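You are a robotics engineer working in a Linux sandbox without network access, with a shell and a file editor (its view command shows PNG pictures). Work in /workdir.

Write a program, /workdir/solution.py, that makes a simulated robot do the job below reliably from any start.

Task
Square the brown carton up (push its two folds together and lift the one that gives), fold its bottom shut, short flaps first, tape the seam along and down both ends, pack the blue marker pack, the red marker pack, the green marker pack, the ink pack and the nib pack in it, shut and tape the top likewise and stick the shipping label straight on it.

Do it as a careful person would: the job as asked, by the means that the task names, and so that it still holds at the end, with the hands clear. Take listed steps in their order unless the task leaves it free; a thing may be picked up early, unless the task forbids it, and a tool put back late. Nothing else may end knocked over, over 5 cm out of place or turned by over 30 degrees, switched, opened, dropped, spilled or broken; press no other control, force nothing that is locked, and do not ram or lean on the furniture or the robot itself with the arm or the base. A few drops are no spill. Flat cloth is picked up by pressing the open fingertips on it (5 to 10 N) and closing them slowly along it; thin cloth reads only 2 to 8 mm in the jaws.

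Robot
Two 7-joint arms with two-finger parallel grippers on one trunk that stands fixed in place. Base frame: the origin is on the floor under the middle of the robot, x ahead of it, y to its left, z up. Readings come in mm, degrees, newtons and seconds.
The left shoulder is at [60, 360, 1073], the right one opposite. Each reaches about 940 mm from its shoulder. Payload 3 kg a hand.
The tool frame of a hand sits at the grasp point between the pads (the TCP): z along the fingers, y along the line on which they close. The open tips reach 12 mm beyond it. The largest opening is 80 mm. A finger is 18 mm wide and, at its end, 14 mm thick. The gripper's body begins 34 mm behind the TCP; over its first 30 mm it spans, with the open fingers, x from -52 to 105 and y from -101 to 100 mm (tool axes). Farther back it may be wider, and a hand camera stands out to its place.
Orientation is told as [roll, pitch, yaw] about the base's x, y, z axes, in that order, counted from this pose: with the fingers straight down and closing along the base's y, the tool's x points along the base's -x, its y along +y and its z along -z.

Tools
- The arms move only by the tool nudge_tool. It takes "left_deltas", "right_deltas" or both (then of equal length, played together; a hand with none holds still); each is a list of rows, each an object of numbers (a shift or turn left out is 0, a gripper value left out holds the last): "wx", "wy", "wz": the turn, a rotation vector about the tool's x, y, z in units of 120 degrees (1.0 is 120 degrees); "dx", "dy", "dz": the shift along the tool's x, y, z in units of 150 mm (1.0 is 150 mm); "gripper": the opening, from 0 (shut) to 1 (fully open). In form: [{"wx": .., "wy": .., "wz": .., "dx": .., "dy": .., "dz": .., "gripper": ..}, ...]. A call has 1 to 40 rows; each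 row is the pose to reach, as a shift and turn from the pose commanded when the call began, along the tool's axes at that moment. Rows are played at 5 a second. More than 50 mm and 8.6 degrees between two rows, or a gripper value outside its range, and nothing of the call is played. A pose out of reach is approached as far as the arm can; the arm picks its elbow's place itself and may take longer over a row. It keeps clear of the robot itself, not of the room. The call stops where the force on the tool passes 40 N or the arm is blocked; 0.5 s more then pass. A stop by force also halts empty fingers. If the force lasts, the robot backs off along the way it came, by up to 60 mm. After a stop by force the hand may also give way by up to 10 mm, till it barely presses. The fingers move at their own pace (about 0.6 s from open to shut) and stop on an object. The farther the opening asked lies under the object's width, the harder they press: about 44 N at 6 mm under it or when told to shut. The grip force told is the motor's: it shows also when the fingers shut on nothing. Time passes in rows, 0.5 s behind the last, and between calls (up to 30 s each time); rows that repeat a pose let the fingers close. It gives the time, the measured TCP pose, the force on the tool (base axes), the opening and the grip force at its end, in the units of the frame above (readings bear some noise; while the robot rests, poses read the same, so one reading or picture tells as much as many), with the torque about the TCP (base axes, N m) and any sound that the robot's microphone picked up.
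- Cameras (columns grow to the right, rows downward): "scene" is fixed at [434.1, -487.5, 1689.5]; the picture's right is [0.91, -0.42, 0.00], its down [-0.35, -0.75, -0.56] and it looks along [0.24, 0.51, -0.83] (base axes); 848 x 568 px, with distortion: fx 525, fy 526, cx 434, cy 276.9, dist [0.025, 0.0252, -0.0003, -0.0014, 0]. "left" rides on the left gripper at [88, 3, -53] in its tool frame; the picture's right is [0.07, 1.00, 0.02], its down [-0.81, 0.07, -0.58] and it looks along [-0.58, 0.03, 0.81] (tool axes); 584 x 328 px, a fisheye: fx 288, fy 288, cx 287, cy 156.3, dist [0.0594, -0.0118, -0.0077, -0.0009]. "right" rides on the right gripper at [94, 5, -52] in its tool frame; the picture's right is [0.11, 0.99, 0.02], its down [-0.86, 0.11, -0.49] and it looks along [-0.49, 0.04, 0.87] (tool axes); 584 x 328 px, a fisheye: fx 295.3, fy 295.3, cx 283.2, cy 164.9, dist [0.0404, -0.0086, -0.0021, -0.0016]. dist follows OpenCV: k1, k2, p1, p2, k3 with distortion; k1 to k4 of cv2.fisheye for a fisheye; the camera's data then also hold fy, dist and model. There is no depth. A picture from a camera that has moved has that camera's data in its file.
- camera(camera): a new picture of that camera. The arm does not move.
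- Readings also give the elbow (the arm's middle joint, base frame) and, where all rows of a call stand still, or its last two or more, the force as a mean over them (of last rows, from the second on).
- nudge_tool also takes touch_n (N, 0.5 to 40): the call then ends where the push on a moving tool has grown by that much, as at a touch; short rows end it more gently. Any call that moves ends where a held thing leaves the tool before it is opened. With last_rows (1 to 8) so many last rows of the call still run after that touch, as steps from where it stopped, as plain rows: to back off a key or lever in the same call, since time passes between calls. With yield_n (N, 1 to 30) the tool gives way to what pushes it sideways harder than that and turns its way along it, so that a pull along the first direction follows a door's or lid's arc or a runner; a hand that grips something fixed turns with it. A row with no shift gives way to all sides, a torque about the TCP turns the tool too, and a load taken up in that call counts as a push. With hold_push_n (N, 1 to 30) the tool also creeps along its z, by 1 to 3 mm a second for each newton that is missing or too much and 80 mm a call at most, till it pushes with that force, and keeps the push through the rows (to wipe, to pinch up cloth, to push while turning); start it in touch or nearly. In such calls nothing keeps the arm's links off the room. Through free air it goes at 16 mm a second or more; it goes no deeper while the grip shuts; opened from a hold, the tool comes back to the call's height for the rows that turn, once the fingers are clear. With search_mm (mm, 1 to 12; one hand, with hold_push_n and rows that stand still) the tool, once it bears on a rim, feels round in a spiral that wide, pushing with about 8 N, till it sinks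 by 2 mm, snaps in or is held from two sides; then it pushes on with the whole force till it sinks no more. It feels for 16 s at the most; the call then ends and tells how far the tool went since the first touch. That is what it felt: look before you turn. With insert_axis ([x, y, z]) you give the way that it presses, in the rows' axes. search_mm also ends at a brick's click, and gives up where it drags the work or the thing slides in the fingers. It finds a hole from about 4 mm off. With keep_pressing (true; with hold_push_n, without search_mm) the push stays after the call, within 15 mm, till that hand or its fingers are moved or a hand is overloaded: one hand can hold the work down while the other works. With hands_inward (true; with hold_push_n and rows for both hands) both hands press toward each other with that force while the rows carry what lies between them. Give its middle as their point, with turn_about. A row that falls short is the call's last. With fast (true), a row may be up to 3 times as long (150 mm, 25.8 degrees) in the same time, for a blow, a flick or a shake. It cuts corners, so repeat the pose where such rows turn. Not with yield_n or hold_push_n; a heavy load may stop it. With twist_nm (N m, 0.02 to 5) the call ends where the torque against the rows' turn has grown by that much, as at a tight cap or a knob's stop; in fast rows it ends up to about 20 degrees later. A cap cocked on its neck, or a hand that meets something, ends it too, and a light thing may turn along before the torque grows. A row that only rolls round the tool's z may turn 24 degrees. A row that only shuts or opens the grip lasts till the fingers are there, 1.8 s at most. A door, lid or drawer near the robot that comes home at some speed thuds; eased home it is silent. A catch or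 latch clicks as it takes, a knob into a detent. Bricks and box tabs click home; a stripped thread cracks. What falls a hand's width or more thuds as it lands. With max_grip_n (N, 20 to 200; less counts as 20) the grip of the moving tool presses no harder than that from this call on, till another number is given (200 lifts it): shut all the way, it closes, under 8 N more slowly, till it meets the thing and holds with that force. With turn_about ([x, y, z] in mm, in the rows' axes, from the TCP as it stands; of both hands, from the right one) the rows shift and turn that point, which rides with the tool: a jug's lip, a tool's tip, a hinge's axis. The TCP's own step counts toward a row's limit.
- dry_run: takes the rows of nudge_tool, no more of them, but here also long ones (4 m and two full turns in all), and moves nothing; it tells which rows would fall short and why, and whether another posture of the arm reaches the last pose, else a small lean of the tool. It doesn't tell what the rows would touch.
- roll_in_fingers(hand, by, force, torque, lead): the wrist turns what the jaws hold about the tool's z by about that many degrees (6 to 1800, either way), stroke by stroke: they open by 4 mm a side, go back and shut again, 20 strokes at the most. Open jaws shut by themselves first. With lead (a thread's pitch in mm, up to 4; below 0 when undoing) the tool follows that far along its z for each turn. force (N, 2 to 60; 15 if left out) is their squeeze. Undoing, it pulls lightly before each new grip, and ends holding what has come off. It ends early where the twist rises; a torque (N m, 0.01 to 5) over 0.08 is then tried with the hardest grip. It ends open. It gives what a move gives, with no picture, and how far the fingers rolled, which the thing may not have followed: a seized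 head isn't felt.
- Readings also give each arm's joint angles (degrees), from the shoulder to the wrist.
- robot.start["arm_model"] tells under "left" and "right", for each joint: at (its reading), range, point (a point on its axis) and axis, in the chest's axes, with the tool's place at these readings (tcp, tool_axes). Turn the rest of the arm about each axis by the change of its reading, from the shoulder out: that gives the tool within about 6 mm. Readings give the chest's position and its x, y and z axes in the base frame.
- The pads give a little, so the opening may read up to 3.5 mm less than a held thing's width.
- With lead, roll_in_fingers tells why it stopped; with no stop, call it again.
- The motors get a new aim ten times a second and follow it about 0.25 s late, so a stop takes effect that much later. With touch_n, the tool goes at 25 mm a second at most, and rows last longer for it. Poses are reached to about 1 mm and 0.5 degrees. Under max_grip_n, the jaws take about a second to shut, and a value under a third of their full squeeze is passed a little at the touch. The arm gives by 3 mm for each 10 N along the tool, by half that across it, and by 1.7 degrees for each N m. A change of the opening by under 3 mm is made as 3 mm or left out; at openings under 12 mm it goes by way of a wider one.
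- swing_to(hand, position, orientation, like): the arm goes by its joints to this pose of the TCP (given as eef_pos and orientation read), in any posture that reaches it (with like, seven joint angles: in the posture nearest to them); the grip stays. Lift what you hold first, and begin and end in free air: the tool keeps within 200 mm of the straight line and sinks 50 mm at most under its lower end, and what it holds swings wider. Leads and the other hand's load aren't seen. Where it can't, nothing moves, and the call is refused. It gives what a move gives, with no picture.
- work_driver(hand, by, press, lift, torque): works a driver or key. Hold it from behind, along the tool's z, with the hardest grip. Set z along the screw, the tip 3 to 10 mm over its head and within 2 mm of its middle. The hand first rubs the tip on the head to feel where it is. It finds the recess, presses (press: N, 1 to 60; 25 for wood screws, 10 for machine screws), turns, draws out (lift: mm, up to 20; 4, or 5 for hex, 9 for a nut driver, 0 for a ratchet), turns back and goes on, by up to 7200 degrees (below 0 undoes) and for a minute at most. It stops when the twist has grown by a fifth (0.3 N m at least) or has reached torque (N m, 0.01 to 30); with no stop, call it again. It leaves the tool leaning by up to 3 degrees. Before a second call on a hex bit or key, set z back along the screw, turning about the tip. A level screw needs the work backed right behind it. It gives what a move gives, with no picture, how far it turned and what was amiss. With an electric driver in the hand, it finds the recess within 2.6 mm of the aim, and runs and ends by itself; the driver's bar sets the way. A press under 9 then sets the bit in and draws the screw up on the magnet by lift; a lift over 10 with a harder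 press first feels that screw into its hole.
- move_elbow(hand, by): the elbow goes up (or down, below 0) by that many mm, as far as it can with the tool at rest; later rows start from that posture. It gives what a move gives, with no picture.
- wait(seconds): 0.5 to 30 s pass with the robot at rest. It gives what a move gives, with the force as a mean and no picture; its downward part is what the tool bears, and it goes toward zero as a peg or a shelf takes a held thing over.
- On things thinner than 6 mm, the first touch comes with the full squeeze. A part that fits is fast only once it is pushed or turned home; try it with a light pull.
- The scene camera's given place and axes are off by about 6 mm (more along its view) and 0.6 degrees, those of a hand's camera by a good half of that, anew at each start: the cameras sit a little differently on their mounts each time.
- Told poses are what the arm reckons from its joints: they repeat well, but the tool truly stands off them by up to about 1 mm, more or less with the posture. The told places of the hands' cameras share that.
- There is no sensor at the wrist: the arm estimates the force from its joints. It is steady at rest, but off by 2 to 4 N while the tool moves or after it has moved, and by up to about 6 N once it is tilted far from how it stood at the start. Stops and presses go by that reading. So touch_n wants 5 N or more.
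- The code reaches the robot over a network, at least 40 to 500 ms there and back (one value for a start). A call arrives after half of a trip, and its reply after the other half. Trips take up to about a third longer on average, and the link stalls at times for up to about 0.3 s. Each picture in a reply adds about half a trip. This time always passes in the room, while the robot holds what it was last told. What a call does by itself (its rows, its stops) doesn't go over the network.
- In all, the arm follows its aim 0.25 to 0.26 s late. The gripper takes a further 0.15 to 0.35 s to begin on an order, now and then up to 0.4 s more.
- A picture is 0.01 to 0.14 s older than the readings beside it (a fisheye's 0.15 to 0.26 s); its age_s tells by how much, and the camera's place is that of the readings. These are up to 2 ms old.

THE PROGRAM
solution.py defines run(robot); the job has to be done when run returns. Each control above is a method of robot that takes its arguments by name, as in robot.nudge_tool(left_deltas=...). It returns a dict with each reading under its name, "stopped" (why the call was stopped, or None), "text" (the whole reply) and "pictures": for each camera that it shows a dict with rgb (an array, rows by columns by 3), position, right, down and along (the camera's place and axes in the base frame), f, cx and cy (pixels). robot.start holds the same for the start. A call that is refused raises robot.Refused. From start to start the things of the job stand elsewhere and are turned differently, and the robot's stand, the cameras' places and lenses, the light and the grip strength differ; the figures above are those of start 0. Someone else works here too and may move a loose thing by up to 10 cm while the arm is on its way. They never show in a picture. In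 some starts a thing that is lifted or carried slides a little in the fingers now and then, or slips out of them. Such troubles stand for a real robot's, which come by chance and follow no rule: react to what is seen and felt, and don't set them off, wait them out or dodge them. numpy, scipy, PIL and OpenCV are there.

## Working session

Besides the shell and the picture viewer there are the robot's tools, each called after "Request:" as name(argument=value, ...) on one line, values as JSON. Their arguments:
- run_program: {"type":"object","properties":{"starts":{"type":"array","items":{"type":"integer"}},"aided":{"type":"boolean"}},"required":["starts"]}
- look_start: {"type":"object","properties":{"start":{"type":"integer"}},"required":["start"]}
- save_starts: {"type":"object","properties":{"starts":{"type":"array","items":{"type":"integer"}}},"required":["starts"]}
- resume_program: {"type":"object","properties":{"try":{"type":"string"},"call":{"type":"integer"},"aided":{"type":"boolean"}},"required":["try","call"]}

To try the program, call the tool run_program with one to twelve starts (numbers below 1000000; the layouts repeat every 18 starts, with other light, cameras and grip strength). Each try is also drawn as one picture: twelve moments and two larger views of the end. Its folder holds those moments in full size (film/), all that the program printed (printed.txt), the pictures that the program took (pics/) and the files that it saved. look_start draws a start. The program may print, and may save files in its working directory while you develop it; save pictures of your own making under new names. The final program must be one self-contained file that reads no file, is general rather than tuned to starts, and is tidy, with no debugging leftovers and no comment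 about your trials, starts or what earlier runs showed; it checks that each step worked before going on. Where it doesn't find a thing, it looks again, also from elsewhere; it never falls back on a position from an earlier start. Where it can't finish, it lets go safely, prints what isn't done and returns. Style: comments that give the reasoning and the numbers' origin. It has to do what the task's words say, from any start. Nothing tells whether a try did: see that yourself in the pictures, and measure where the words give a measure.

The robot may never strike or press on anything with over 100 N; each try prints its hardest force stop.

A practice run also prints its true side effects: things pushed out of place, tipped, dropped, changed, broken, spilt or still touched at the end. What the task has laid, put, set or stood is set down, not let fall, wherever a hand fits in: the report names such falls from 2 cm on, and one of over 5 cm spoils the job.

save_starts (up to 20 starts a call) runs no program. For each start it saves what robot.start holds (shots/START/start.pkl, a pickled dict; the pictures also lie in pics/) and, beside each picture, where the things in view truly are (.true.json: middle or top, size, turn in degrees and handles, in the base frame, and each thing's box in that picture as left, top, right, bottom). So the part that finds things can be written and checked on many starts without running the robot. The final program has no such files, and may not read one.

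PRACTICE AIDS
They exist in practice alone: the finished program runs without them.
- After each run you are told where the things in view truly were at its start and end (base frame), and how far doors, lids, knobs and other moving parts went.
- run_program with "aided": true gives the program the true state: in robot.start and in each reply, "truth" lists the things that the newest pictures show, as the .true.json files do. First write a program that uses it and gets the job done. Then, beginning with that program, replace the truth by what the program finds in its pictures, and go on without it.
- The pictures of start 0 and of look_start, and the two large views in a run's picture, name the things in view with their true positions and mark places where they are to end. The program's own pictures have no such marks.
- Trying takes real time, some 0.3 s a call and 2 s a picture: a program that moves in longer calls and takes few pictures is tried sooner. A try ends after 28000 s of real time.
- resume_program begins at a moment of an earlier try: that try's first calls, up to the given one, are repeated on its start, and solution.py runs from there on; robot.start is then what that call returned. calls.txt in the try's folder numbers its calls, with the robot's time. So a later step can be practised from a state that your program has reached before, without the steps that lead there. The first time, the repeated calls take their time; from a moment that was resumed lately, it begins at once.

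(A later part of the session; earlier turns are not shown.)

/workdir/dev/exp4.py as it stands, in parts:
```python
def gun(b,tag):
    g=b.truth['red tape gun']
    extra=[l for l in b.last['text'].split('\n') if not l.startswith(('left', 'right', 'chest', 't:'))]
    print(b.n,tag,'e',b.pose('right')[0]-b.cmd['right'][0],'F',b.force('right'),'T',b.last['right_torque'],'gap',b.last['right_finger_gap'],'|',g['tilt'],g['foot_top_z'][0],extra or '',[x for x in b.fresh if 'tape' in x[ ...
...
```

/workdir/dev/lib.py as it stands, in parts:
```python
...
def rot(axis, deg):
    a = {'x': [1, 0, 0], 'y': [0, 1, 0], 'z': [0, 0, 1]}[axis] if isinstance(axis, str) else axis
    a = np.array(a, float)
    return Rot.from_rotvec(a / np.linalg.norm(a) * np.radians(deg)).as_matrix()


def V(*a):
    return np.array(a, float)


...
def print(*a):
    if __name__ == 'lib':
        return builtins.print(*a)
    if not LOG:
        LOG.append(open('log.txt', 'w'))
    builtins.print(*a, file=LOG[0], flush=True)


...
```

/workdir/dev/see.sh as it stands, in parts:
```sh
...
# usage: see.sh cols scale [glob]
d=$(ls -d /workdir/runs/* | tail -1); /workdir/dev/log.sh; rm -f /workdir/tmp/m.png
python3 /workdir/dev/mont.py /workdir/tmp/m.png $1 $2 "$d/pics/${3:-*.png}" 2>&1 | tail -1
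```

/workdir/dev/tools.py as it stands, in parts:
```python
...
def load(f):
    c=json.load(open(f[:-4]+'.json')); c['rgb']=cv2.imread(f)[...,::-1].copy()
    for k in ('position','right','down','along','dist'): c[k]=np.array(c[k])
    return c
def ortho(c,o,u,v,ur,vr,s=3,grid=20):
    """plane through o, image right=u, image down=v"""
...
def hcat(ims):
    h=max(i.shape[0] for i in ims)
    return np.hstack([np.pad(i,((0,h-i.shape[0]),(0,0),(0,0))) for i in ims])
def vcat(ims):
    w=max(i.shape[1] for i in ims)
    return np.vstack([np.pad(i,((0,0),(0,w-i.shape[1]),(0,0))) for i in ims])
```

```bash
cd /workdir && for r in 031 032 033 036 040 044 045 046; do echo "=== $r"; awk '/^def run/,0' runs/${r}_start4/solution.py; done; cat dev/kin.py dev/tools.py
```

```text
=== 031
def run(robot):
    b = Bot(robot); brief(b,'')
    H=V(716.5,-38,917); Q=rot('y',-33); R=Q@rpy(0,0,90)
    b.go(left=(V(600,100,1100),rpy(0,0,90),30))
    b.go(left=(H+Q@V(0,0,110),R,30)); b.go(left=(H+Q@V(0,0,55),R),step=10); b.grip('left',0); brief(b,'pinch')
    C=V(640,-38,0); p=b.cmd['left'][0]; C2=V(625,-20,0)
    b.go(left=[(p+V(0,0,15),R)]+[(C+(C2-C)*a/90+rot('z',-a)@(p-C)+V(0,0,15),rot('z',-a)@R) for a in range(10,91,10)]); brief(b,'yaw')
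    b.go(left=(b.cmd['left'][0]-V(0,0,15),None),step=5,hold=2); b.grip('left',30)
    p,R=b.cmd['left']; b.go(left=(p-R[:,2]*70,R)); brief(b,'down')
    G=rot('z',1); O=V(710,-317,740)
    p,R=gp(O,G,V(0,0,0))
    b.go(left=(V(560,100,1080),rpy(),80),right=(p+V(0,0,150),R,60))
    b.go(right=(p,R),step=12)
    b.grip('right',0); gun(b,'grip')
    nose=V(145,-50,0); N=O+G@nose
    b.go(right=[gp(N+V(-2.5*a,0,a/15),G@rot('y',a),nose) for a in range(5,50,5)],hold=3); gun(b,'tilt')
    b.go(right=gp(N+V(-160,0,100),G@rot('y',55),nose),hold=3); gun(b,'lift')
    b.go(right=gp(V(680,-330,900),UP),hold=3); gun(b,'erect')
    b.go(right=gp(V(780,-200,900),UP),hold=3); gun(b,'erect')
    b.go(right=gp(V(780,-20,880),UP),hold=3); gun(b,'erect'); b.show(''); brief(b,'')
    b.cam('left'); b.cam('scene')
    for x in b.fresh: print(x)
=== 032
def run(robot):
    b = Bot(robot); brief(b,'')
    RL=rot('y',-25)@rpy()
    b.go(left=[(V(545,-20,1010),RL),(V(545,-20,979),RL)],step=12,hold=2); brief(b,'str')
    b.go(left=[(V(545,-20,975),None,50),(V(545,-20,960),None,34),(V(545,-20,945),None,30)],step=5,hold=2); brief(b,'str')
    for z in (934,930):
        b.go(left=(V(545,-20,z),None),step=4,hold=3); brief(b,f'z{z}')
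    Y=-22
    for x in (756,752,749,746):
        b.go(right=gp(V(x,Y,865),UP),hold=3,step=3); gun(b,f'x{x}'); brief(b,'')
    for z in (890,915):
        b.go(right=gp(V(746,Y,z),UP),hold=3,step=4); gun(b,f'z{z}'); brief(b,'')
    b.cam('scene')
    b.go(right=[gp(V(738+8*np.cos(a),Y,918+9*np.sin(a)),UP) for a in np.radians([0,20,40,60,75,90])],hold=3,step=4); gun(b,'edge'); brief(b,'')
    b.go(right=gp(V(680,Y,927),UP),hold=3,step=5); gun(b,'top'); brief(b,'')
    b.cam('left'); b.cam('right'); b.cam('scene')
=== 033
def run(robot):
    b = Bot(robot); brief(b,'')
    Y=-20
    b.go(right=gp(V(650,Y,927),UP),hold=3,step=5); gun(b,'top'); brief(b,'')
    b.go(left=(V(520,-20,1000),None,80),step=10); brief(b,'lifted')
    S=rot('x',-80)@rpy(0,0,90)
    b.go(left=[(V(480,200,1050),rpy()),(V(600,150,880),S)]); brief(b,'side')
    b.cam('left')
    for x in (600,550,512):
        b.go(right=gp(V(x,Y,927),UP),hold=3,step=5); gun(b,'top'); brief(b,'')
    b.cam('left'); b.cam('scene')
    b.go(left=(V(520,130,830),S))
    for a in (20,40,60):
        G=rot('y',-a)@UP
        b.go(right=gp(V(511-9*np.sin(np.radians(a)),Y,918+9*np.cos(np.radians(a))),G),hold=3,step=5); gun(b,f'a{a}'); brief(b,'')
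    b.cam('left')
    for z in (915,890,865):
        b.go(right=gp(V(502,Y,z),G),hold=3,step=4); gun(b,f'z{z}'); brief(b,'')
    b.cam('left'); b.show('')
=== 036
def run(robot):
    b = Bot(robot); brief(b,'')
    Y=-19
    G=rot('y',-60)@UP
    RL=rot('x',-20)@rpy()
    b.go(left=[(V(520,200,950),None),(V(600,100,1020),RL,0),(V(650,30,950),RL)])
    b.go(left=(V(650,30,925),RL),right=gp(V(498,Y,912),G),step=5,hold=2); brief(b,'hold')
    for x in (504,506,508):
        b.go(right=gp(V(x,Y,912),G),hold=3,step=2); gun(b,f'x{x}')
    brief(b,'')
    b.go(right=gp(V(508,Y,885),G),hold=3,step=4); gun(b,f'down')
    b.go(right=gp(V(508,Y,858),G),hold=3,step=4); gun(b,f'down')
    for a in (55,50,46,42,38,34,30):
        G=rot('y',-a)@UP
        b.go(right=gp(V(509-max(0,42-a)*.3,Y,858),G),hold=3,step=3); gun(b,f'a{a}')
    brief(b,'')
    b.go(right=gp(V(450,Y,858),G),hold=3,step=3); gun(b,f'away')
    b.go(left=[(V(650,60,1020),None),(V(520,200,1020),None),look(b,'left',(430,150,950),(520,-20,880))+(80,)]); b.cam('left')
=== 040
def run(robot):
    b = Bot(robot)
    G=rot('z',1); O=V(710,-317,740); nose=V(145,-50,0); N=O+G@nose
    b.go(right=[gp(V(450,-20,960),UP),gp(V(560,-300,960),UP),gp(V(680,-330,900),UP)],left=[(V(500,250,1050),None)]*2+[(V(550,250,1050),rpy())]); gun(b,'up')
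    b.go(right=gp(N+V(-160,0,100),G@rot('y',55),nose),hold=3); gun(b,'lift')
    b.go(right=gp(N+V(-112,0,3),G@rot('y',45),nose),step=10,hold=3); gun(b,'nose')
    b.go(right=[gp(N+V(-2.5*a,0,a/15),G@rot('y',a),nose) for a in range(45,-1,-5)],hold=3); gun(b,'tilt')
    b.grip('right',60); gun(b,'open')
    b.go(right=(b.cmd['right'][0]+V(0,0,150),None)); print(b.truth['red tape gun'])
    Q=rot('z',-5); E=V(764,-461,815.5)+Q@V(-57,0,0)
    R=Q@rot('y',-55)@rpy(0,0,90)
    P=E+Q@V(6,0,0)
    b.go(right=[(V(600,-440,1000),rpy(0,0,90),40),(P+Q@V(-45,0,60),R),(P+Q@V(-45,0,12),R)]); lab(b,'pre')
    b.go(right=(P+V(0,0,12),R),step=5,hold=2); lab(b,'in')
    b.grip('right',0); lab(b,'grip'); b.cam('right')
    b.go(right=(P+V(0,0,110),R),step=6,hold=2); lab(b,f'up')
    R=rot('y',-55)@rpy(0,0,90)
    b.go(right=[(V(650,-400,1030),R),(V(560,-17,1030),R)],left=[look(b,'left',(590,200,1010),(590,-17,920))]*2); lab(b,'over'); b.cam('left')
    for x,z in ((550,1005),(545,985),(540,965),(535,945),(535,937)):
        b.go(right=(V(x,-17,z),R),step=4,hold=2); lab(b,f'{z}'); b.cam('left')
    b.grip('right',12); lab(b,'open'); b.cam('left')
    b.go(right=(V(500,-17,945),R),step=3,hold=2); lab(b,'back'); b.cam('left')
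=== 044
def run(robot):
    b = Bot(robot)
    def hands(C,th,sq,gap,phi=1):
        out={}
        for h,s in (('left',1),('right',-1)):
            B=rot('z',phi)@rot('y',th)
            R=B@rot('x',-90*s)@rpy(0,0,90*s)
            out[h]=(C+B@V(0,s*(78.75+12-sq),0),R,gap)
        return out
    def seq(ws,**kw): b.go(left=[x['left'] for x in ws],right=[x['right'] for x in ws],**kw)
    Z=V(0,0,1)
    b.go(right=[(V(470,-200,1050),None),(V(560,-300,1050),rpy())],left=[(V(560,280,1050),None),(V(560,280,1050),rpy())])
    P=V(619-65,-18,740+150)
    seq([hands(P+100*Z,-45,-60,36),hands(P,-45,-20,36)]); b.go(**hands(P,-45,6,36),step=5,hold=2); brief(b,'sq'); b.show('')
    P2=V(690,-17,740+113.75+65)
    seq([hands(P+90*Z,-45,6,36),hands(P2+75*Z,0,6,36),hands(P2+30*Z,45,6,36)],step=15,hold=2); brief(b,'turned'); b.show('')
    b.go(**hands(P2,45,6,36),step=5,hold=2); brief(b,'down')
    b.go(**hands(P2,45,-20,36),step=5); brief(b,'rel')
    P=V(690+29-88,-17,740+113.75+55)
    b.go(**hands(P,-90,-20,60)); b.go(**hands(P,-90,6,60),step=5,hold=2); brief(b,'sq')
    P2=V(650+55,-17,740+88)
    seq([hands(P+60*Z,-90,6,60),hands(P2+130*Z,-45,6,60),hands(P2+30*Z,0,6,60)],step=15,hold=2); brief(b,'turned')
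    b.go(**hands(P2,0,6,60),step=5,hold=2); brief(b,'down'); b.show('')
    b.go(**hands(P2,0,-20,60),step=5); brief(b,'rel')
    b.go(**hands(P2+170*Z,0,-60,60)); b.go(right=(V(520,-330,1080),rpy()),left=(V(607,320,950),rpy(0,0,3-90),75))
    print(b.truth['brown carton inside'])
    for (x,y,yaw),v,z in (((607,320,3),-32,150),((704,298,6),32,150)):
        R=rpy(0,0,yaw-90)
        b.go(left=[(V(x,y,1000),R,75),(V(x,y,790),R)]); b.go(left=(V(x,y,758),R),step=8,hold=3); brief(b,'at'); b.grip('left',0,max_grip_n=20); brief(b,'grip')
        b.go(left=[(V(x,y,980),R)],hold=4); brief(b,'up'); b.go(left=[(V(650,-17+v,980),rpy(0,0,1)),(V(650,-17+v,740+z),None)],step=15,hold=3); brief(b,'in'); b.cam('left')
        b.grip('left',60); lab(b,'drop')
        b.go(left=(V(650,-17,1000),None))
=== 045
def run(robot):
    b = Bot(robot)
    Z=V(0,0,1); B=rot('z',1); C=V(649.5,-18,740)
    def arc(s,a,r=55,up=0):
        R=B@rot('x',-s*(25-max(a,0)*.12))@rpy(0,0,-90*s)
        d=V(0,s*np.sin(np.radians(a)),np.cos(np.radians(a))); m=V(0,-s*np.cos(np.radians(a)),np.sin(np.radians(a)))
        tip=C+B@(V(0,s*77,104)+r*d+m*10)+Z*up
        return (tip-R@V(0,0,9),R,0)
    b.go(left=[(V(600,250,1020),None),arc(1,-5,up=60)],right=[(V(600,-280,1020),rpy(0,0,90)),arc(-1,-5,up=60)]); b.show('')
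    for a in (-5,15,35,55,75,95,110,125):
        b.go(left=arc(1,a),right=arc(-1,a),step=6,hold=2); brief(b,f'a{a}')
    b.cam('scene')
    b.go(left=[arc(1,a) for a in(100,70)]+[arc(1,70,up=130)],right=[arc(-1,a) for a in(100,70)]+[arc(-1,70,up=130)],step=10,hold=2); brief(b,'rel')
    b.go(right=(V(520,-330,1080),rpy()),left=(V(550,300,1050),rpy())); b.cam('scene')
=== 046
def run(robot):
    b = Bot(robot)
    Z=V(0,0,1); B=rot('z',1); C=V(649.5,-15.5,740)
    def put(x,y,yaw,top,s,th,u,v,psi,z,w):
        Q=rot('z',yaw); R=Q@rpy(0,th,0)   # camera toward Q@(-1,0,0)
        P=V(x,y,740+top)+Q@V(s,0,0)
        b.go(left=[(V(P[0]-30,P[1],1000),R,w+20),(P+40*Z,R)]); b.go(left=(P,R),step=8,hold=3); b.grip('left',0,max_grip_n=20)
        Rp=B@rpy(0,0,psi); T=C+B@V(u,v,z)
        b.go(left=[(V(P[0]-30,P[1],1020),R),(T+(290-z)*Z,Rp)]); packs(b); b.go(left=(T+50*Z,Rp),step=15); b.go(left=(T,Rp),step=5,hold=3); brief(b,'in'); packs(b); b.cam('left')
        b.grip('left',w+5); brief(b,'drop'); packs(b)
        b.go(left=(T+(260-z)*Z,None)); b.cam('left')
    put(607,320,-87,22,63,20,50,14,-11,77,53)
    put(704,298,96,22,63,20,-50,-14,169,77,53)
    put(810,298,-82,22,63,11,50,14,-11,77,53)
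import numpy as np
from scipy.spatial.transform import Rotation as Rot
LO=np.array([-164,-99,-164,6,-164,-33,-209.]);HI=np.array([164,99,164,174,164,179,119.])
def rz(a): c,s=np.cos(a),np.sin(a); return np.array([[c,-s,0],[s,c,0],[0,0,1]])
def ry(a): c,s=np.cos(a),np.sin(a); return np.array([[c,0,s],[0,1,0],[-s,0,c]])
M=np.diag([1,-1,1.])
def chain(q):
    q=np.radians(q); P=[];A=[]
    p=np.array([60,-360,1073.]);R=np.eye(3)
    P.append(p);A.append(R[:,2]);R=R@rz(q[0])
    P.append(p);A.append(R[:,1]);R=R@ry(q[1])
    p=p+R@[0,0,316];P.append(p);A.append(R[:,2]);R=R@rz(q[2])
    p=p+R@[82.5,0,0];P.append(p);A.append(R[:,1]);R=R@ry(q[3])
    p=p+R@[-82.5,0,384];P.append(p);A.append(R[:,2]);R=R@rz(q[4])
    P.append(p);A.append(R[:,1]);R=R@ry(q[5])
    p=p+R@[-88,0,107];P.append(p);A.append(R[:,2]);R=R@rz(q[6])
    return p+R@[0,0,100],R,np.array(P),np.array(A)
def fk(h,q):
    p,R,P,A=chain(q)
    return (p,R,P) if h=='right' else (M@p,M@R@M,P@M)
QN=np.array([0,20,0,110,0,60,-45.])
def ik(h,p,R,q0,it=60):
    if h=='left': p,R=M@p,M@R@M
    q=np.array(q0,float)
    for i in range(it):
        pp,RR,P,A=chain(q)
        e=np.r_[(p-pp)/200,Rot.from_matrix(R@RR.T).as_rotvec()]
        J=np.vstack([np.cross(A,pp-P).T/200,A.T])
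        Ji=J.T@np.linalg.inv(J@J.T+1e-3*np.eye(6))
        u=(2*q-LO-HI)/(HI-LO)
        n=-(0.03*u+0.3*u**7)*(i<it-10)
        dq=Ji@e+(np.eye(7)-Ji@J)@n
        q=np.clip(q+np.clip(np.degrees(dq),-8,8),LO,HI)
    pp,RR,P,A=chain(q)
    return q,np.linalg.norm(p-pp),np.degrees(Rot.from_matrix(R@RR.T).magnitude())
def follow(h,poses,q=None,verbose=True):
    q=np.array([0,10,0,120,0,50,0.]) if q is None else q
    out=[]
    for p,R in poses:
        p0,R0,_=fk(h,q); rv=Rot.from_matrix(R0.T@R).as_rotvec()
        n=int(max(np.linalg.norm(p-p0)/40,np.degrees(np.linalg.norm(rv))/10))+1
        worst=0
        for k in range(1,n+1):
            q,e,a=ik(h,p0+(p-p0)*k/n,R0@Rot.from_rotvec(rv*k/n).as_matrix(),q,20); worst=max(worst,e,a)
        out.append((q,worst))
        if verbose: print(np.round(p),np.round(q).astype(int),'margin %.0f'%min((q-LO).min(),(HI-q).min(),q[3]-27),'ERR %.0f'%worst if worst>1 else '')
    return out
if __name__=='__main__':
    print(fk('right',[32.41,-13.69,9.45,131.68,2.53,61.87,40.42])[:2]); print(fk('left',[-30.1,-28.2,23.3,148.1,12.4,58.8,-15.9])[:2])
import sys; sys.path.insert(0,'/workdir/dev')
from lib import *
import glob
def load(f):
    c=json.load(open(f[:-4]+'.json')); c['rgb']=cv2.imread(f)[...,::-1].copy()
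    for k in ('position','right','down','along','dist'): c[k]=np.array(c[k])
    return c
def ortho(c,o,u,v,ur,vr,s=3,grid=20):
    """plane through o, image right=u, image down=v"""
    U,W=np.meshgrid(np.arange(ur[0],ur[1],1/s),np.arange(vr[0],vr[1],1/s))
    uv=project(c,np.array(o)+U[...,None]*np.array(u)+W[...,None]*np.array(v)).astype(np.float32)
    im=cv2.remap(c['rgb'][...,::-1].copy(),uv[...,0],uv[...,1],cv2.INTER_CUBIC)
    ov=im.copy()
    if grid:
      for a in range(int(np.ceil(ur[0]/grid))*grid,ur[1],grid):
        x=int((a-ur[0])*s); cv2.line(ov,(x,0),(x,im.shape[0]),(0,255,0) if a else (0,0,255),1)
      for a in range(int(np.ceil(vr[0]/grid))*grid,vr[1],grid):
        y=int((a-vr[0])*s); cv2.line(ov,(0,y),(im.shape[1],y),(0,255,0) if a else (0,0,255),1)
      im=cv2.addWeighted(im,.7,ov,.3,0)
      for a in range(int(np.ceil(ur[0]/grid))*grid,ur[1],grid): cv2.putText(im,str(a),(int((a-ur[0])*s)+1,10),0,.35,(0,255,255),1)
      for a in range(int(np.ceil(vr[0]/grid))*grid,vr[1],grid): cv2.putText(im,str(a),(0,int((a-vr[0])*s)-1),0,.35,(0,255,255),1)
    return im
def hcat(ims):
    h=max(i.shape[0] for i in ims)
    return np.hstack([np.pad(i,((0,h-i.shape[0]),(0,0),(0,0))) for i in ims])
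def vcat(ims):
    w=max(i.shape[1] for i in ims)
    return np.vstack([np.pad(i,((0,0),(0,w-i.shape[1]),(0,0))) for i in ims])
```

View /workdir/start0/pics/000_scene.png

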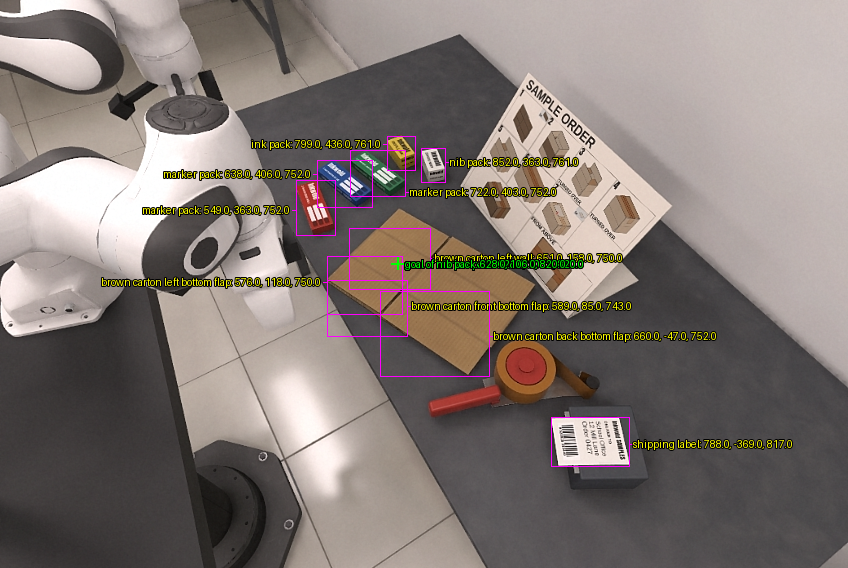

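```bash
cd /workdir && ls shots/0 shots/0/pics && python3 -c "
import json
for x in (lambda d: d if isinstance(d,list) else d.get('things',d))(json.load(open('shots/0/pics/000_scene.true.json'))): print(x)
" | cut -c1-420; cat runs/046_start4/printed.txt | tail -30 | cut -c1-400; ls runs/046_start4; cat dev/exp3.py | head -5
```

```text
shots/0:
pics
start.pkl

shots/0/pics:
000_left.json
000_left.png
000_left.true.json
000_right.json
000_right.png
000_right.true.json
000_scene.json
000_scene.png
000_scene.true.json
{'name': 'brown carton', 'centre': [667.0, 127.0, 743.0], 'size': [220.0, 101.0, 4.0], 'yaw': -62.0, 'tilt': 0, 'foot_top_z': [741.0, 745.0]}
{'name': 'marker pack', 'centre': [638.0, 406.0, 752.0], 'size': [142.0, 50.0, 21.0], 'yaw': -70.0, 'tilt': 0, 'foot_top_z': [741.0, 763.0], 'box': [317, 160, 372, 207]}
{'name': 'brown carton inside', 'top': [628.0, 106.0, 820.0], 'size': [208.0, 138.0], 'yaw': -62.0}
{'name': 'marker pack', 'centre': [549.0, 363.0, 752.0], 'size': [142.0, 50.0, 21.0], 'yaw': -93.0, 'tilt': 0, 'foot_top_z': [741.0, 763.0], 'box': [296, 180, 335, 235]}
{'name': 'marker pack', 'centre': [722.0, 403.0, 752.0], 'size': [142.0, 50.0, 21.0], 'yaw': -70.0, 'tilt': 0, 'foot_top_z': [741.0, 763.0], 'box': [350, 150, 405, 196]}
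{'name': 'ink pack', 'centre': [799.0, 436.0, 761.0], 'size': [72.0, 40.0, 38.0], 'yaw': -86.0, 'tilt': 0, 'foot_top_z': [741.0, 780.0], 'box': [387, 136, 415, 170]}
{'name': 'nib pack', 'centre': [852.0, 363.0, 761.0], 'size': [72.0, 40.0, 38.0], 'yaw': -100.0, 'tilt': 0, 'foot_top_z': [741.0, 780.0], 'box': [421, 148, 445, 182]}
{'name': 'shipping label', 'centre': [788.0, -369.0, 817.0], 'size': [76.0, 114.0, 0.0], 'yaw': -114.0, 'tilt': 0, 'foot_top_z': [816.0, 817.0], 'box': [551, 417, 629, 466]}
{'name': 'brown carton front bottom flap', 'centre': [589.0, 85.0, 743.0], 'handles': [[546.0, 102.0, 743.0]], 'moves': 'turns', 'axis': [-0.47, 0.88, 0.0], 'pivot': [623.0, 103.0, 743.0], 'now': 0.0, 'shut_open': [90.0, 0.0], 'box': [327, 280, 407, 336]}
{'name': 'brown carton left bottom flap', 'centre': [576.0, 118.0, 750.0], 'handles': [[561.0, 83.0, 751.0]], 'moves': 'turns', 'axis': [0.47, -0.88, 0.03], 'pivot': [609.0, 136.0, 750.0], 'now': 0.0, 'shut_open': [90.0, 0.0], 'box': [327, 256, 402, 314]}
{'name': 'brown carton back bottom flap', 'centre': [660.0, -47.0, 752.0], 'handles': [[651.0, -93.0, 752.0]], 'moves': 'turns', 'axis': [0.47, -0.88, 0.0], 'pivot': [694.0, -29.0, 752.0], 'now': 0.0, 'shut_open': [90.0, 0.0], 'box': [380, 291, 489, 376]}
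{'name': 'brown carton left wall', 'centre': [651.0, 158.0, 750.0], 'moves': 'turns', 'axis': [-0.88, -0.47, 0.0], 'pivot': [686.0, 92.0, 751.0], 'now': 2.0, 'shut_open': [90.0, 0.0], 'box': [349, 228, 430, 289]}
Traceback (most recent call last):
  File "solution.py", line 253, in run
    put(704,298,96,22,63,20,-50,-14,169,77,53)
    ~~~^^^^^^^^^^^^^^^^^^^^^^^^^^^^^^^^^^^^^^^
  File "solution.py", line 249, in put
    b.go(left=[(V(P[0]-30,P[1],1020),R),(T+(290-z)*Z,Rp)]); packs(b); b.go(left=(T+50*Z,Rp),step=15); b.go(left=(T,Rp),step=5,hold=3); brief(b,'in'); packs(b); b.cam('left')
    ~~~~^^^^^^^^^^^^^^^^^^^^^^^^^^^^^^^^^^^^^^^^^^^^^^^^^^
  File "solution.py", line 125, in go
    return self.play(rows, **kw)
           ~~~~~~~~~^^^^^^^^^^^^
  File "solution.py", line 99, in play
    raise RuntimeError('out of reach')
RuntimeError: out of reach
calls.txt
film
film.png
log.txt
pics
printed.txt
solution.py
def packs(b): print('   ',[(x['name'][:3],x['centre'],x['yaw'],x['tilt']) for x in b.fresh if 'pack' in x['name'] and x['centre'][1]<150], [l for l in b.last['text'].split('\n') if 'heard' in l])
def run(robot):
    b = Bot(robot)
    Z=V(0,0,1); B=rot('z',1); C=V(649.5,-15.5,740)
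    def put(x,y,yaw,top,s,th,u,v,psi,z,w):
```

```bash
cd /workdir && cat > dev/lay.py <<'E'
from tools import *
def things(s):
    out={}
    for c in ('scene','left','right'):
        d=json.load(open(f'/workdir/shots/{s}/pics/000_{c}.true.json'))
        for x in (d if isinstance(d,list) else d['things']):
            out[(x['name'],tuple(x.get('centre',())))]=x
    return list(out.values())
if __name__=='__main__':
  ims=[]
  for s in range(18):
    T=things(s); z=[x for x in T if x['name']=='brown carton'][0]['foot_top_z'][0]
    c=load(f'/workdir/shots/{s}/pics/000_scene.png')
    sc=.42
    im=ortho(c,(0,0,z),(0,-1,0),(-1,0,0),(-620,660),(-1130,-430),sc,0)
    px=lambda p:(int((620-p[1])*sc),int((1130-p[0])*sc))
    for x in T:
        if 'size' in x and 'centre' in x:
            R=rot('z',x['yaw']); a,b=x['size'][0]/2,x['size'][1]/2
            P=[V(*x['centre'])+R@V(i*a,j*b,0) for i,j in((1,1),(1,-1),(-1,-1),(-1,1))]
            if x['name']=='brown carton': P=[V(*x['centre'])+R@V(i,j*125.5,0) for i,j in((260,1),(260,-1),(-110,-1),(-110,1))]
            cv2.polylines(im,[np.array([px(p) for p in P])],True,(0,255,255),1)
    for y in(360,-360): cv2.circle(im,px((60,y)),int(785*sc),(255,128,0),1)
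    cv2.drawMarker(im,px((650,0)),(0,0,255),0,8)
    cv2.putText(im,str(s),(5,20),0,.7,(0,0,255),2); ims.append(im)
  cv2.imwrite('/workdir/tmp/m.png',vcat([hcat(ims[i:i+3]) for i in range(0,18,3)]))
E
cd dev && python3 lay.py
```

```text
Traceback (most recent call last):
  File "/workdir/dev/lay.py", line 12, in <module>
    T=things(s); z=[x for x in T if x['name']=='brown carton'][0]['foot_top_z'][0]
                   ~~~~~~~~~~~~~~~~~~~~~~~~~~~~~~~~~~~~~~~~~~~^^^
IndexError: list index out of range
```

View /workdir/tmp/m.png

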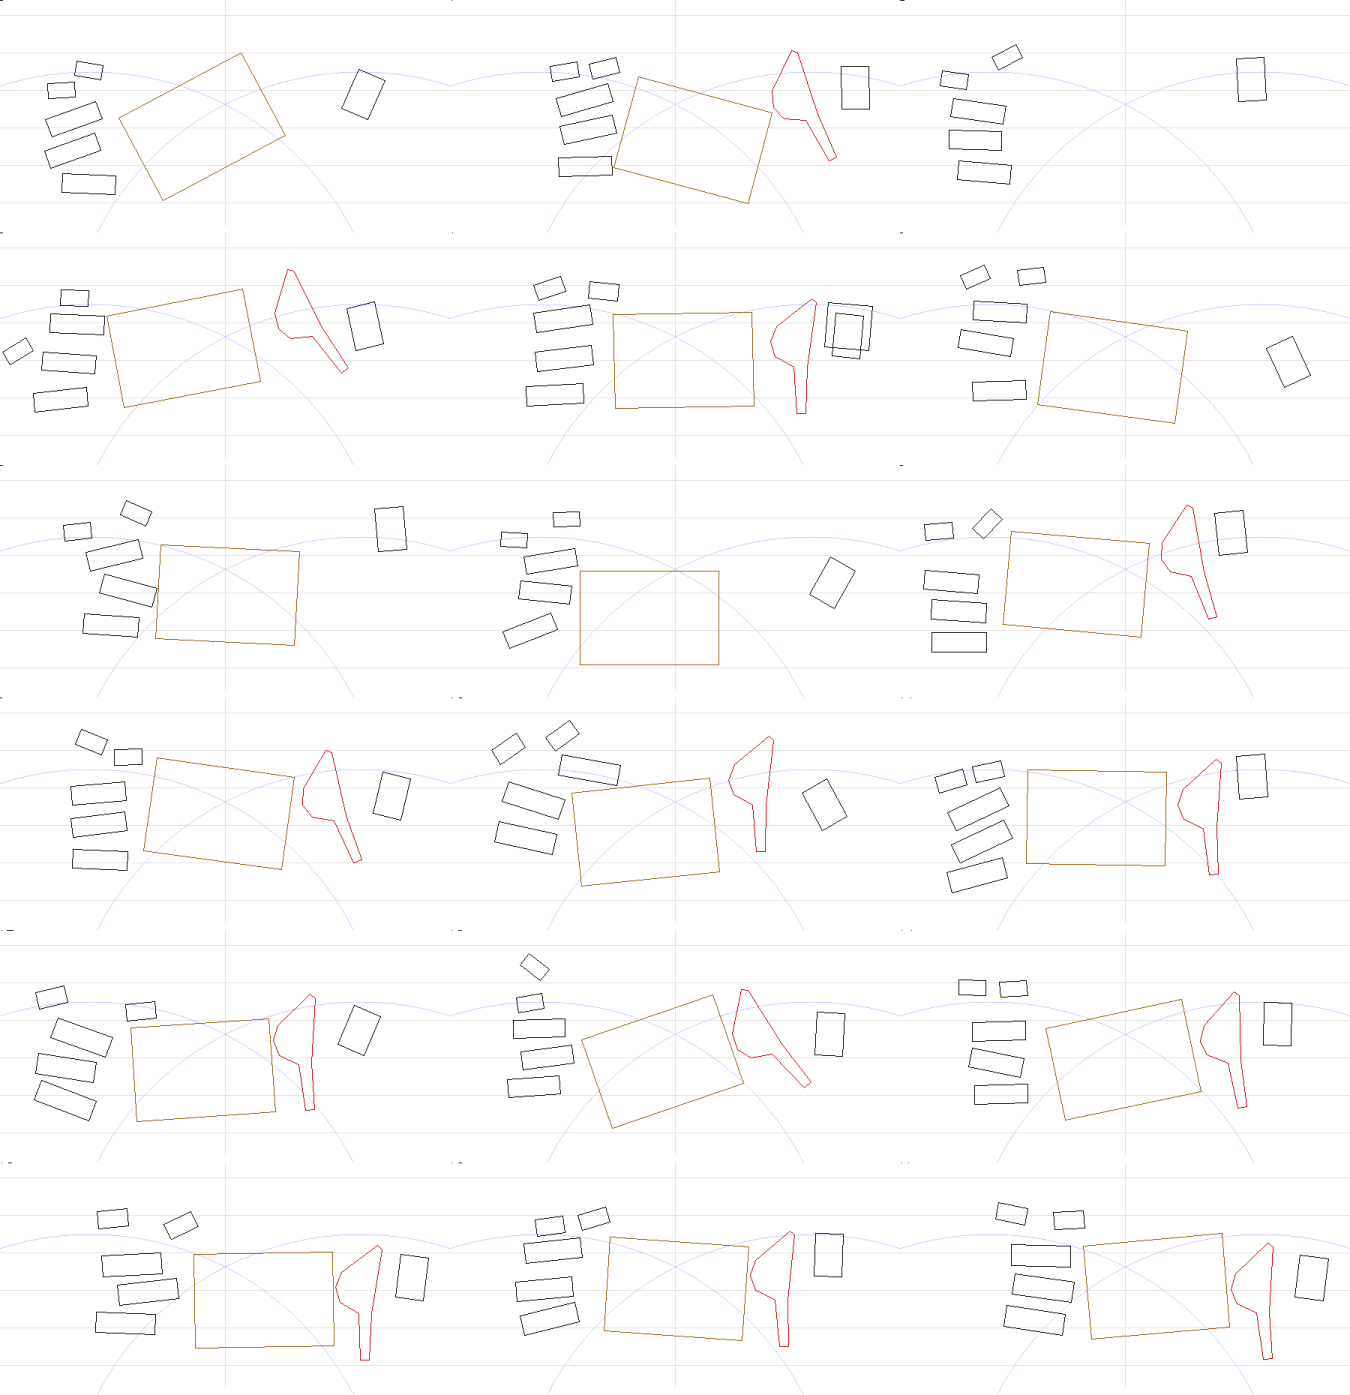

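Request:
save_starts(starts=[31,49,67,85,22,40,58,20,38,24,42,28])

```text
shots/31: start.pkl, pics/000_scene.true.json, pics/000_right.true.json, pics/000_left.true.json
shots/49: start.pkl, pics/000_scene.true.json, pics/000_right.true.json, pics/000_left.true.json
shots/67: start.pkl, pics/000_scene.true.json, pics/000_right.true.json, pics/000_left.true.json
shots/85: start.pkl, pics/000_scene.true.json, pics/000_right.true.json, pics/000_left.true.json
shots/22: start.pkl, pics/000_scene.true.json, pics/000_right.true.json, pics/000_left.true.json
shots/40: start.pkl, pics/000_scene.true.json, pics/000_right.true.json, pics/000_left.true.json
shots/58: start.pkl, pics/000_scene.true.json, pics/000_right.true.json, pics/000_left.true.json
shots/20: start.pkl, pics/000_scene.true.json, pics/000_right.true.json, pics/000_left.true.json
shots/38: start.pkl, pics/000_scene.true.json, pics/000_right.true.json, pics/000_left.true.json
shots/24: start.pkl, pics/000_scene.true.json, pics/000_right.true.json, pics/000_left.true.json
shots/42: start.pkl, pics/000_scene.true.json, pics/000_right.true.json, pics/000_left.true.json
shots/28: start.pkl, pics/000_scene.true.json, pics/000_right.true.json, pics/000_left.true.json
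```

```bash
cd /workdir/dev && cat > t1.py <<'E'
from lay import *
import os,pickle
S=sorted((int(s) for s in os.listdir('../shots')),key=lambda s:(s%18,s))
ims=[]
for s in S:
    T=things(s); g=lambda n:[x for x in T if x['name']==n]
    d=lambda x:int(np.hypot(x['centre'][0]-60,x['centre'][1]-360))
    I=lambda a:[int(v) for v in a]
    c=g('brown carton'); gun=g('red tape gun'); m=g('marker pack'); sm=g('ink pack')+g('nib pack')
    print(s%18,s,c and (I(c[0]['centre']),int(c[0]['yaw']),I(c[0]['size'][:2])),gun and I(gun[0]['size']),m and I(m[0]['size']),sorted(d(x) for x in m),sm and I(sm[0]['size']),[(d(x),int(x['yaw']%180)) for x in sm])
    ims.append(cv2.resize(cv2.imread(f'../shots/{s}/pics/000_scene.png'),None,fx=.3,fy=.3,interpolation=cv2.INTER_AREA))
cv2.imwrite('/workdir/tmp/m.png',vcat([hcat(ims[i:i+6]) for i in range(0,30,6)]))
E
python3 t1.py | tr -d ' ' | sed 's/(/ (/g'
```

```text
00 ([667,127,743],-62,[220,101])[][142,50,21][489,579,663][72,40,38][ (742,94), (792,80)]
11 ([686,24,740],-105,[220,101])[307,125,58][143,50,21][549,646,722][73,41,39][ (791,100), (816,104)]
22[][][141,50,21][520,607,683][72,40,38][ (771,82), (828,118)]
220 ([675,170,733],-99,[220,101])[][141,50,21][520,607,683][72,40,38][ (771,82), (828,118)]
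238 ([675,170,733],-99,[220,101])[][141,50,21][520,607,683][72,40,38][ (771,82), (828,118)]
33 ([716,184,734],-79,[220,101])[307,125,58][143,50,21][539,634,735][73,41,39][ (806,88), (690,121)]
44 ([697,52,742],-89,[220,101])[307,125,58][151,53,22][548,647,752][77,43,41][ (831,109), (840,84)]
422 ([697,52,742],-89,[220,101])[307,125,58][151,53,22][548,647,752][77,43,41][ (831,109), (840,84)]
440 ([697,52,742],-89,[220,101])[307,125,58][151,53,22][548,647,752][77,43,41][ (831,109), (840,84)]
458 ([697,52,742],-89,[220,101])[307,125,58][151,53,22][548,647,752][77,43,41][ (831,109), (840,84)]
55 ([690,107,749],-98,[220,101])[][141,49,21][558,685,768][71,40,38][ (870,97), (861,113)]
66 ([697,68,746],-93,[220,101])[][145,51,22][554,653,741][74,41,39][ (859,67), (802,96)]
624 ([697,68,746],-93,[220,101])[307,125,58][145,51,22][554,653,741][74,41,39][ (859,67), (802,96)]
642 ([697,68,746],-93,[220,101])[307,125,58][145,51,22][554,653,741][74,41,39][ (859,67), (802,96)]
77 ([632,143,746],-90,[220,101])[][137,48,20][538,640,723][70,39,37][ (838,92), (783,86)]
88 ([729,205,740],-95,[220,101])[307,125,58][146,51,22][513,595,675][74,41,39][ (814,95), (823,136)]
99 ([740,90,752],-98,[220,101])[307,125,58][146,51,22][547,641,724][74,42,40][ (827,91), (861,68)]
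1010 ([673,153,732],-84,[220,101])[307,125,58][158,55,23][606,705,797][80,45,43][ (880,126), (847,124)]
1028 ([673,153,732],-84,[220,101])[][158,55,23][606,705,797][80,45,43][ (880,126), (847,124)]
1111 ([721,151,737],-91,[220,101])[307,125,58][155,54,23][507,596,682][78,44,42][ (764,107), (782,102)]
1212 ([661,133,746],-86,[220,101])[307,125,58][155,55,23][529,615,693][79,44,42][ (775,96), (806,103)]
1313 ([665,104,733],-71,[220,101])[307,125,58][137,48,20][562,640,717][69,39,37][ (881,53), (785,100)]
1331 ([665,105,733],-71,[220,101])[307,125,58][137,48,20][562,640,717][69,39,37][ (880,53), (785,100)]
1349 ([665,104,733],-71,[220,101])[307,125,58][137,48,20][562,640,717][69,39,37][ (881,53), (785,100)]
1367 ([665,104,733],-71,[220,101])[][137,48,20][562,640,717][69,39,37][ (881,53), (785,100)]
1385 ([665,105,733],-71,[220,101])[307,125,58][137,48,20][562,640,717][69,39,37][ (880,53), (785,100)]
1414 ([678,77,734],-78,[220,101])[307,125,58][142,50,21][542,626,710][72,40,38][ (827,89), (825,94)]
1515 ([671,-29,736],-89,[220,101])[307,125,58][158,55,23][559,653,715][80,45,43][ (832,96), (847,115)]
1616 ([708,71,745],-94,[220,101])[307,125,58][151,53,22][563,642,745][76,43,41][ (810,98), (842,107)]
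1717 ([703,-10,743],-85,[220,101])[307,125,58][159,56,24][571,660,743][80,45,43][ (844,78), (852,93)]
```

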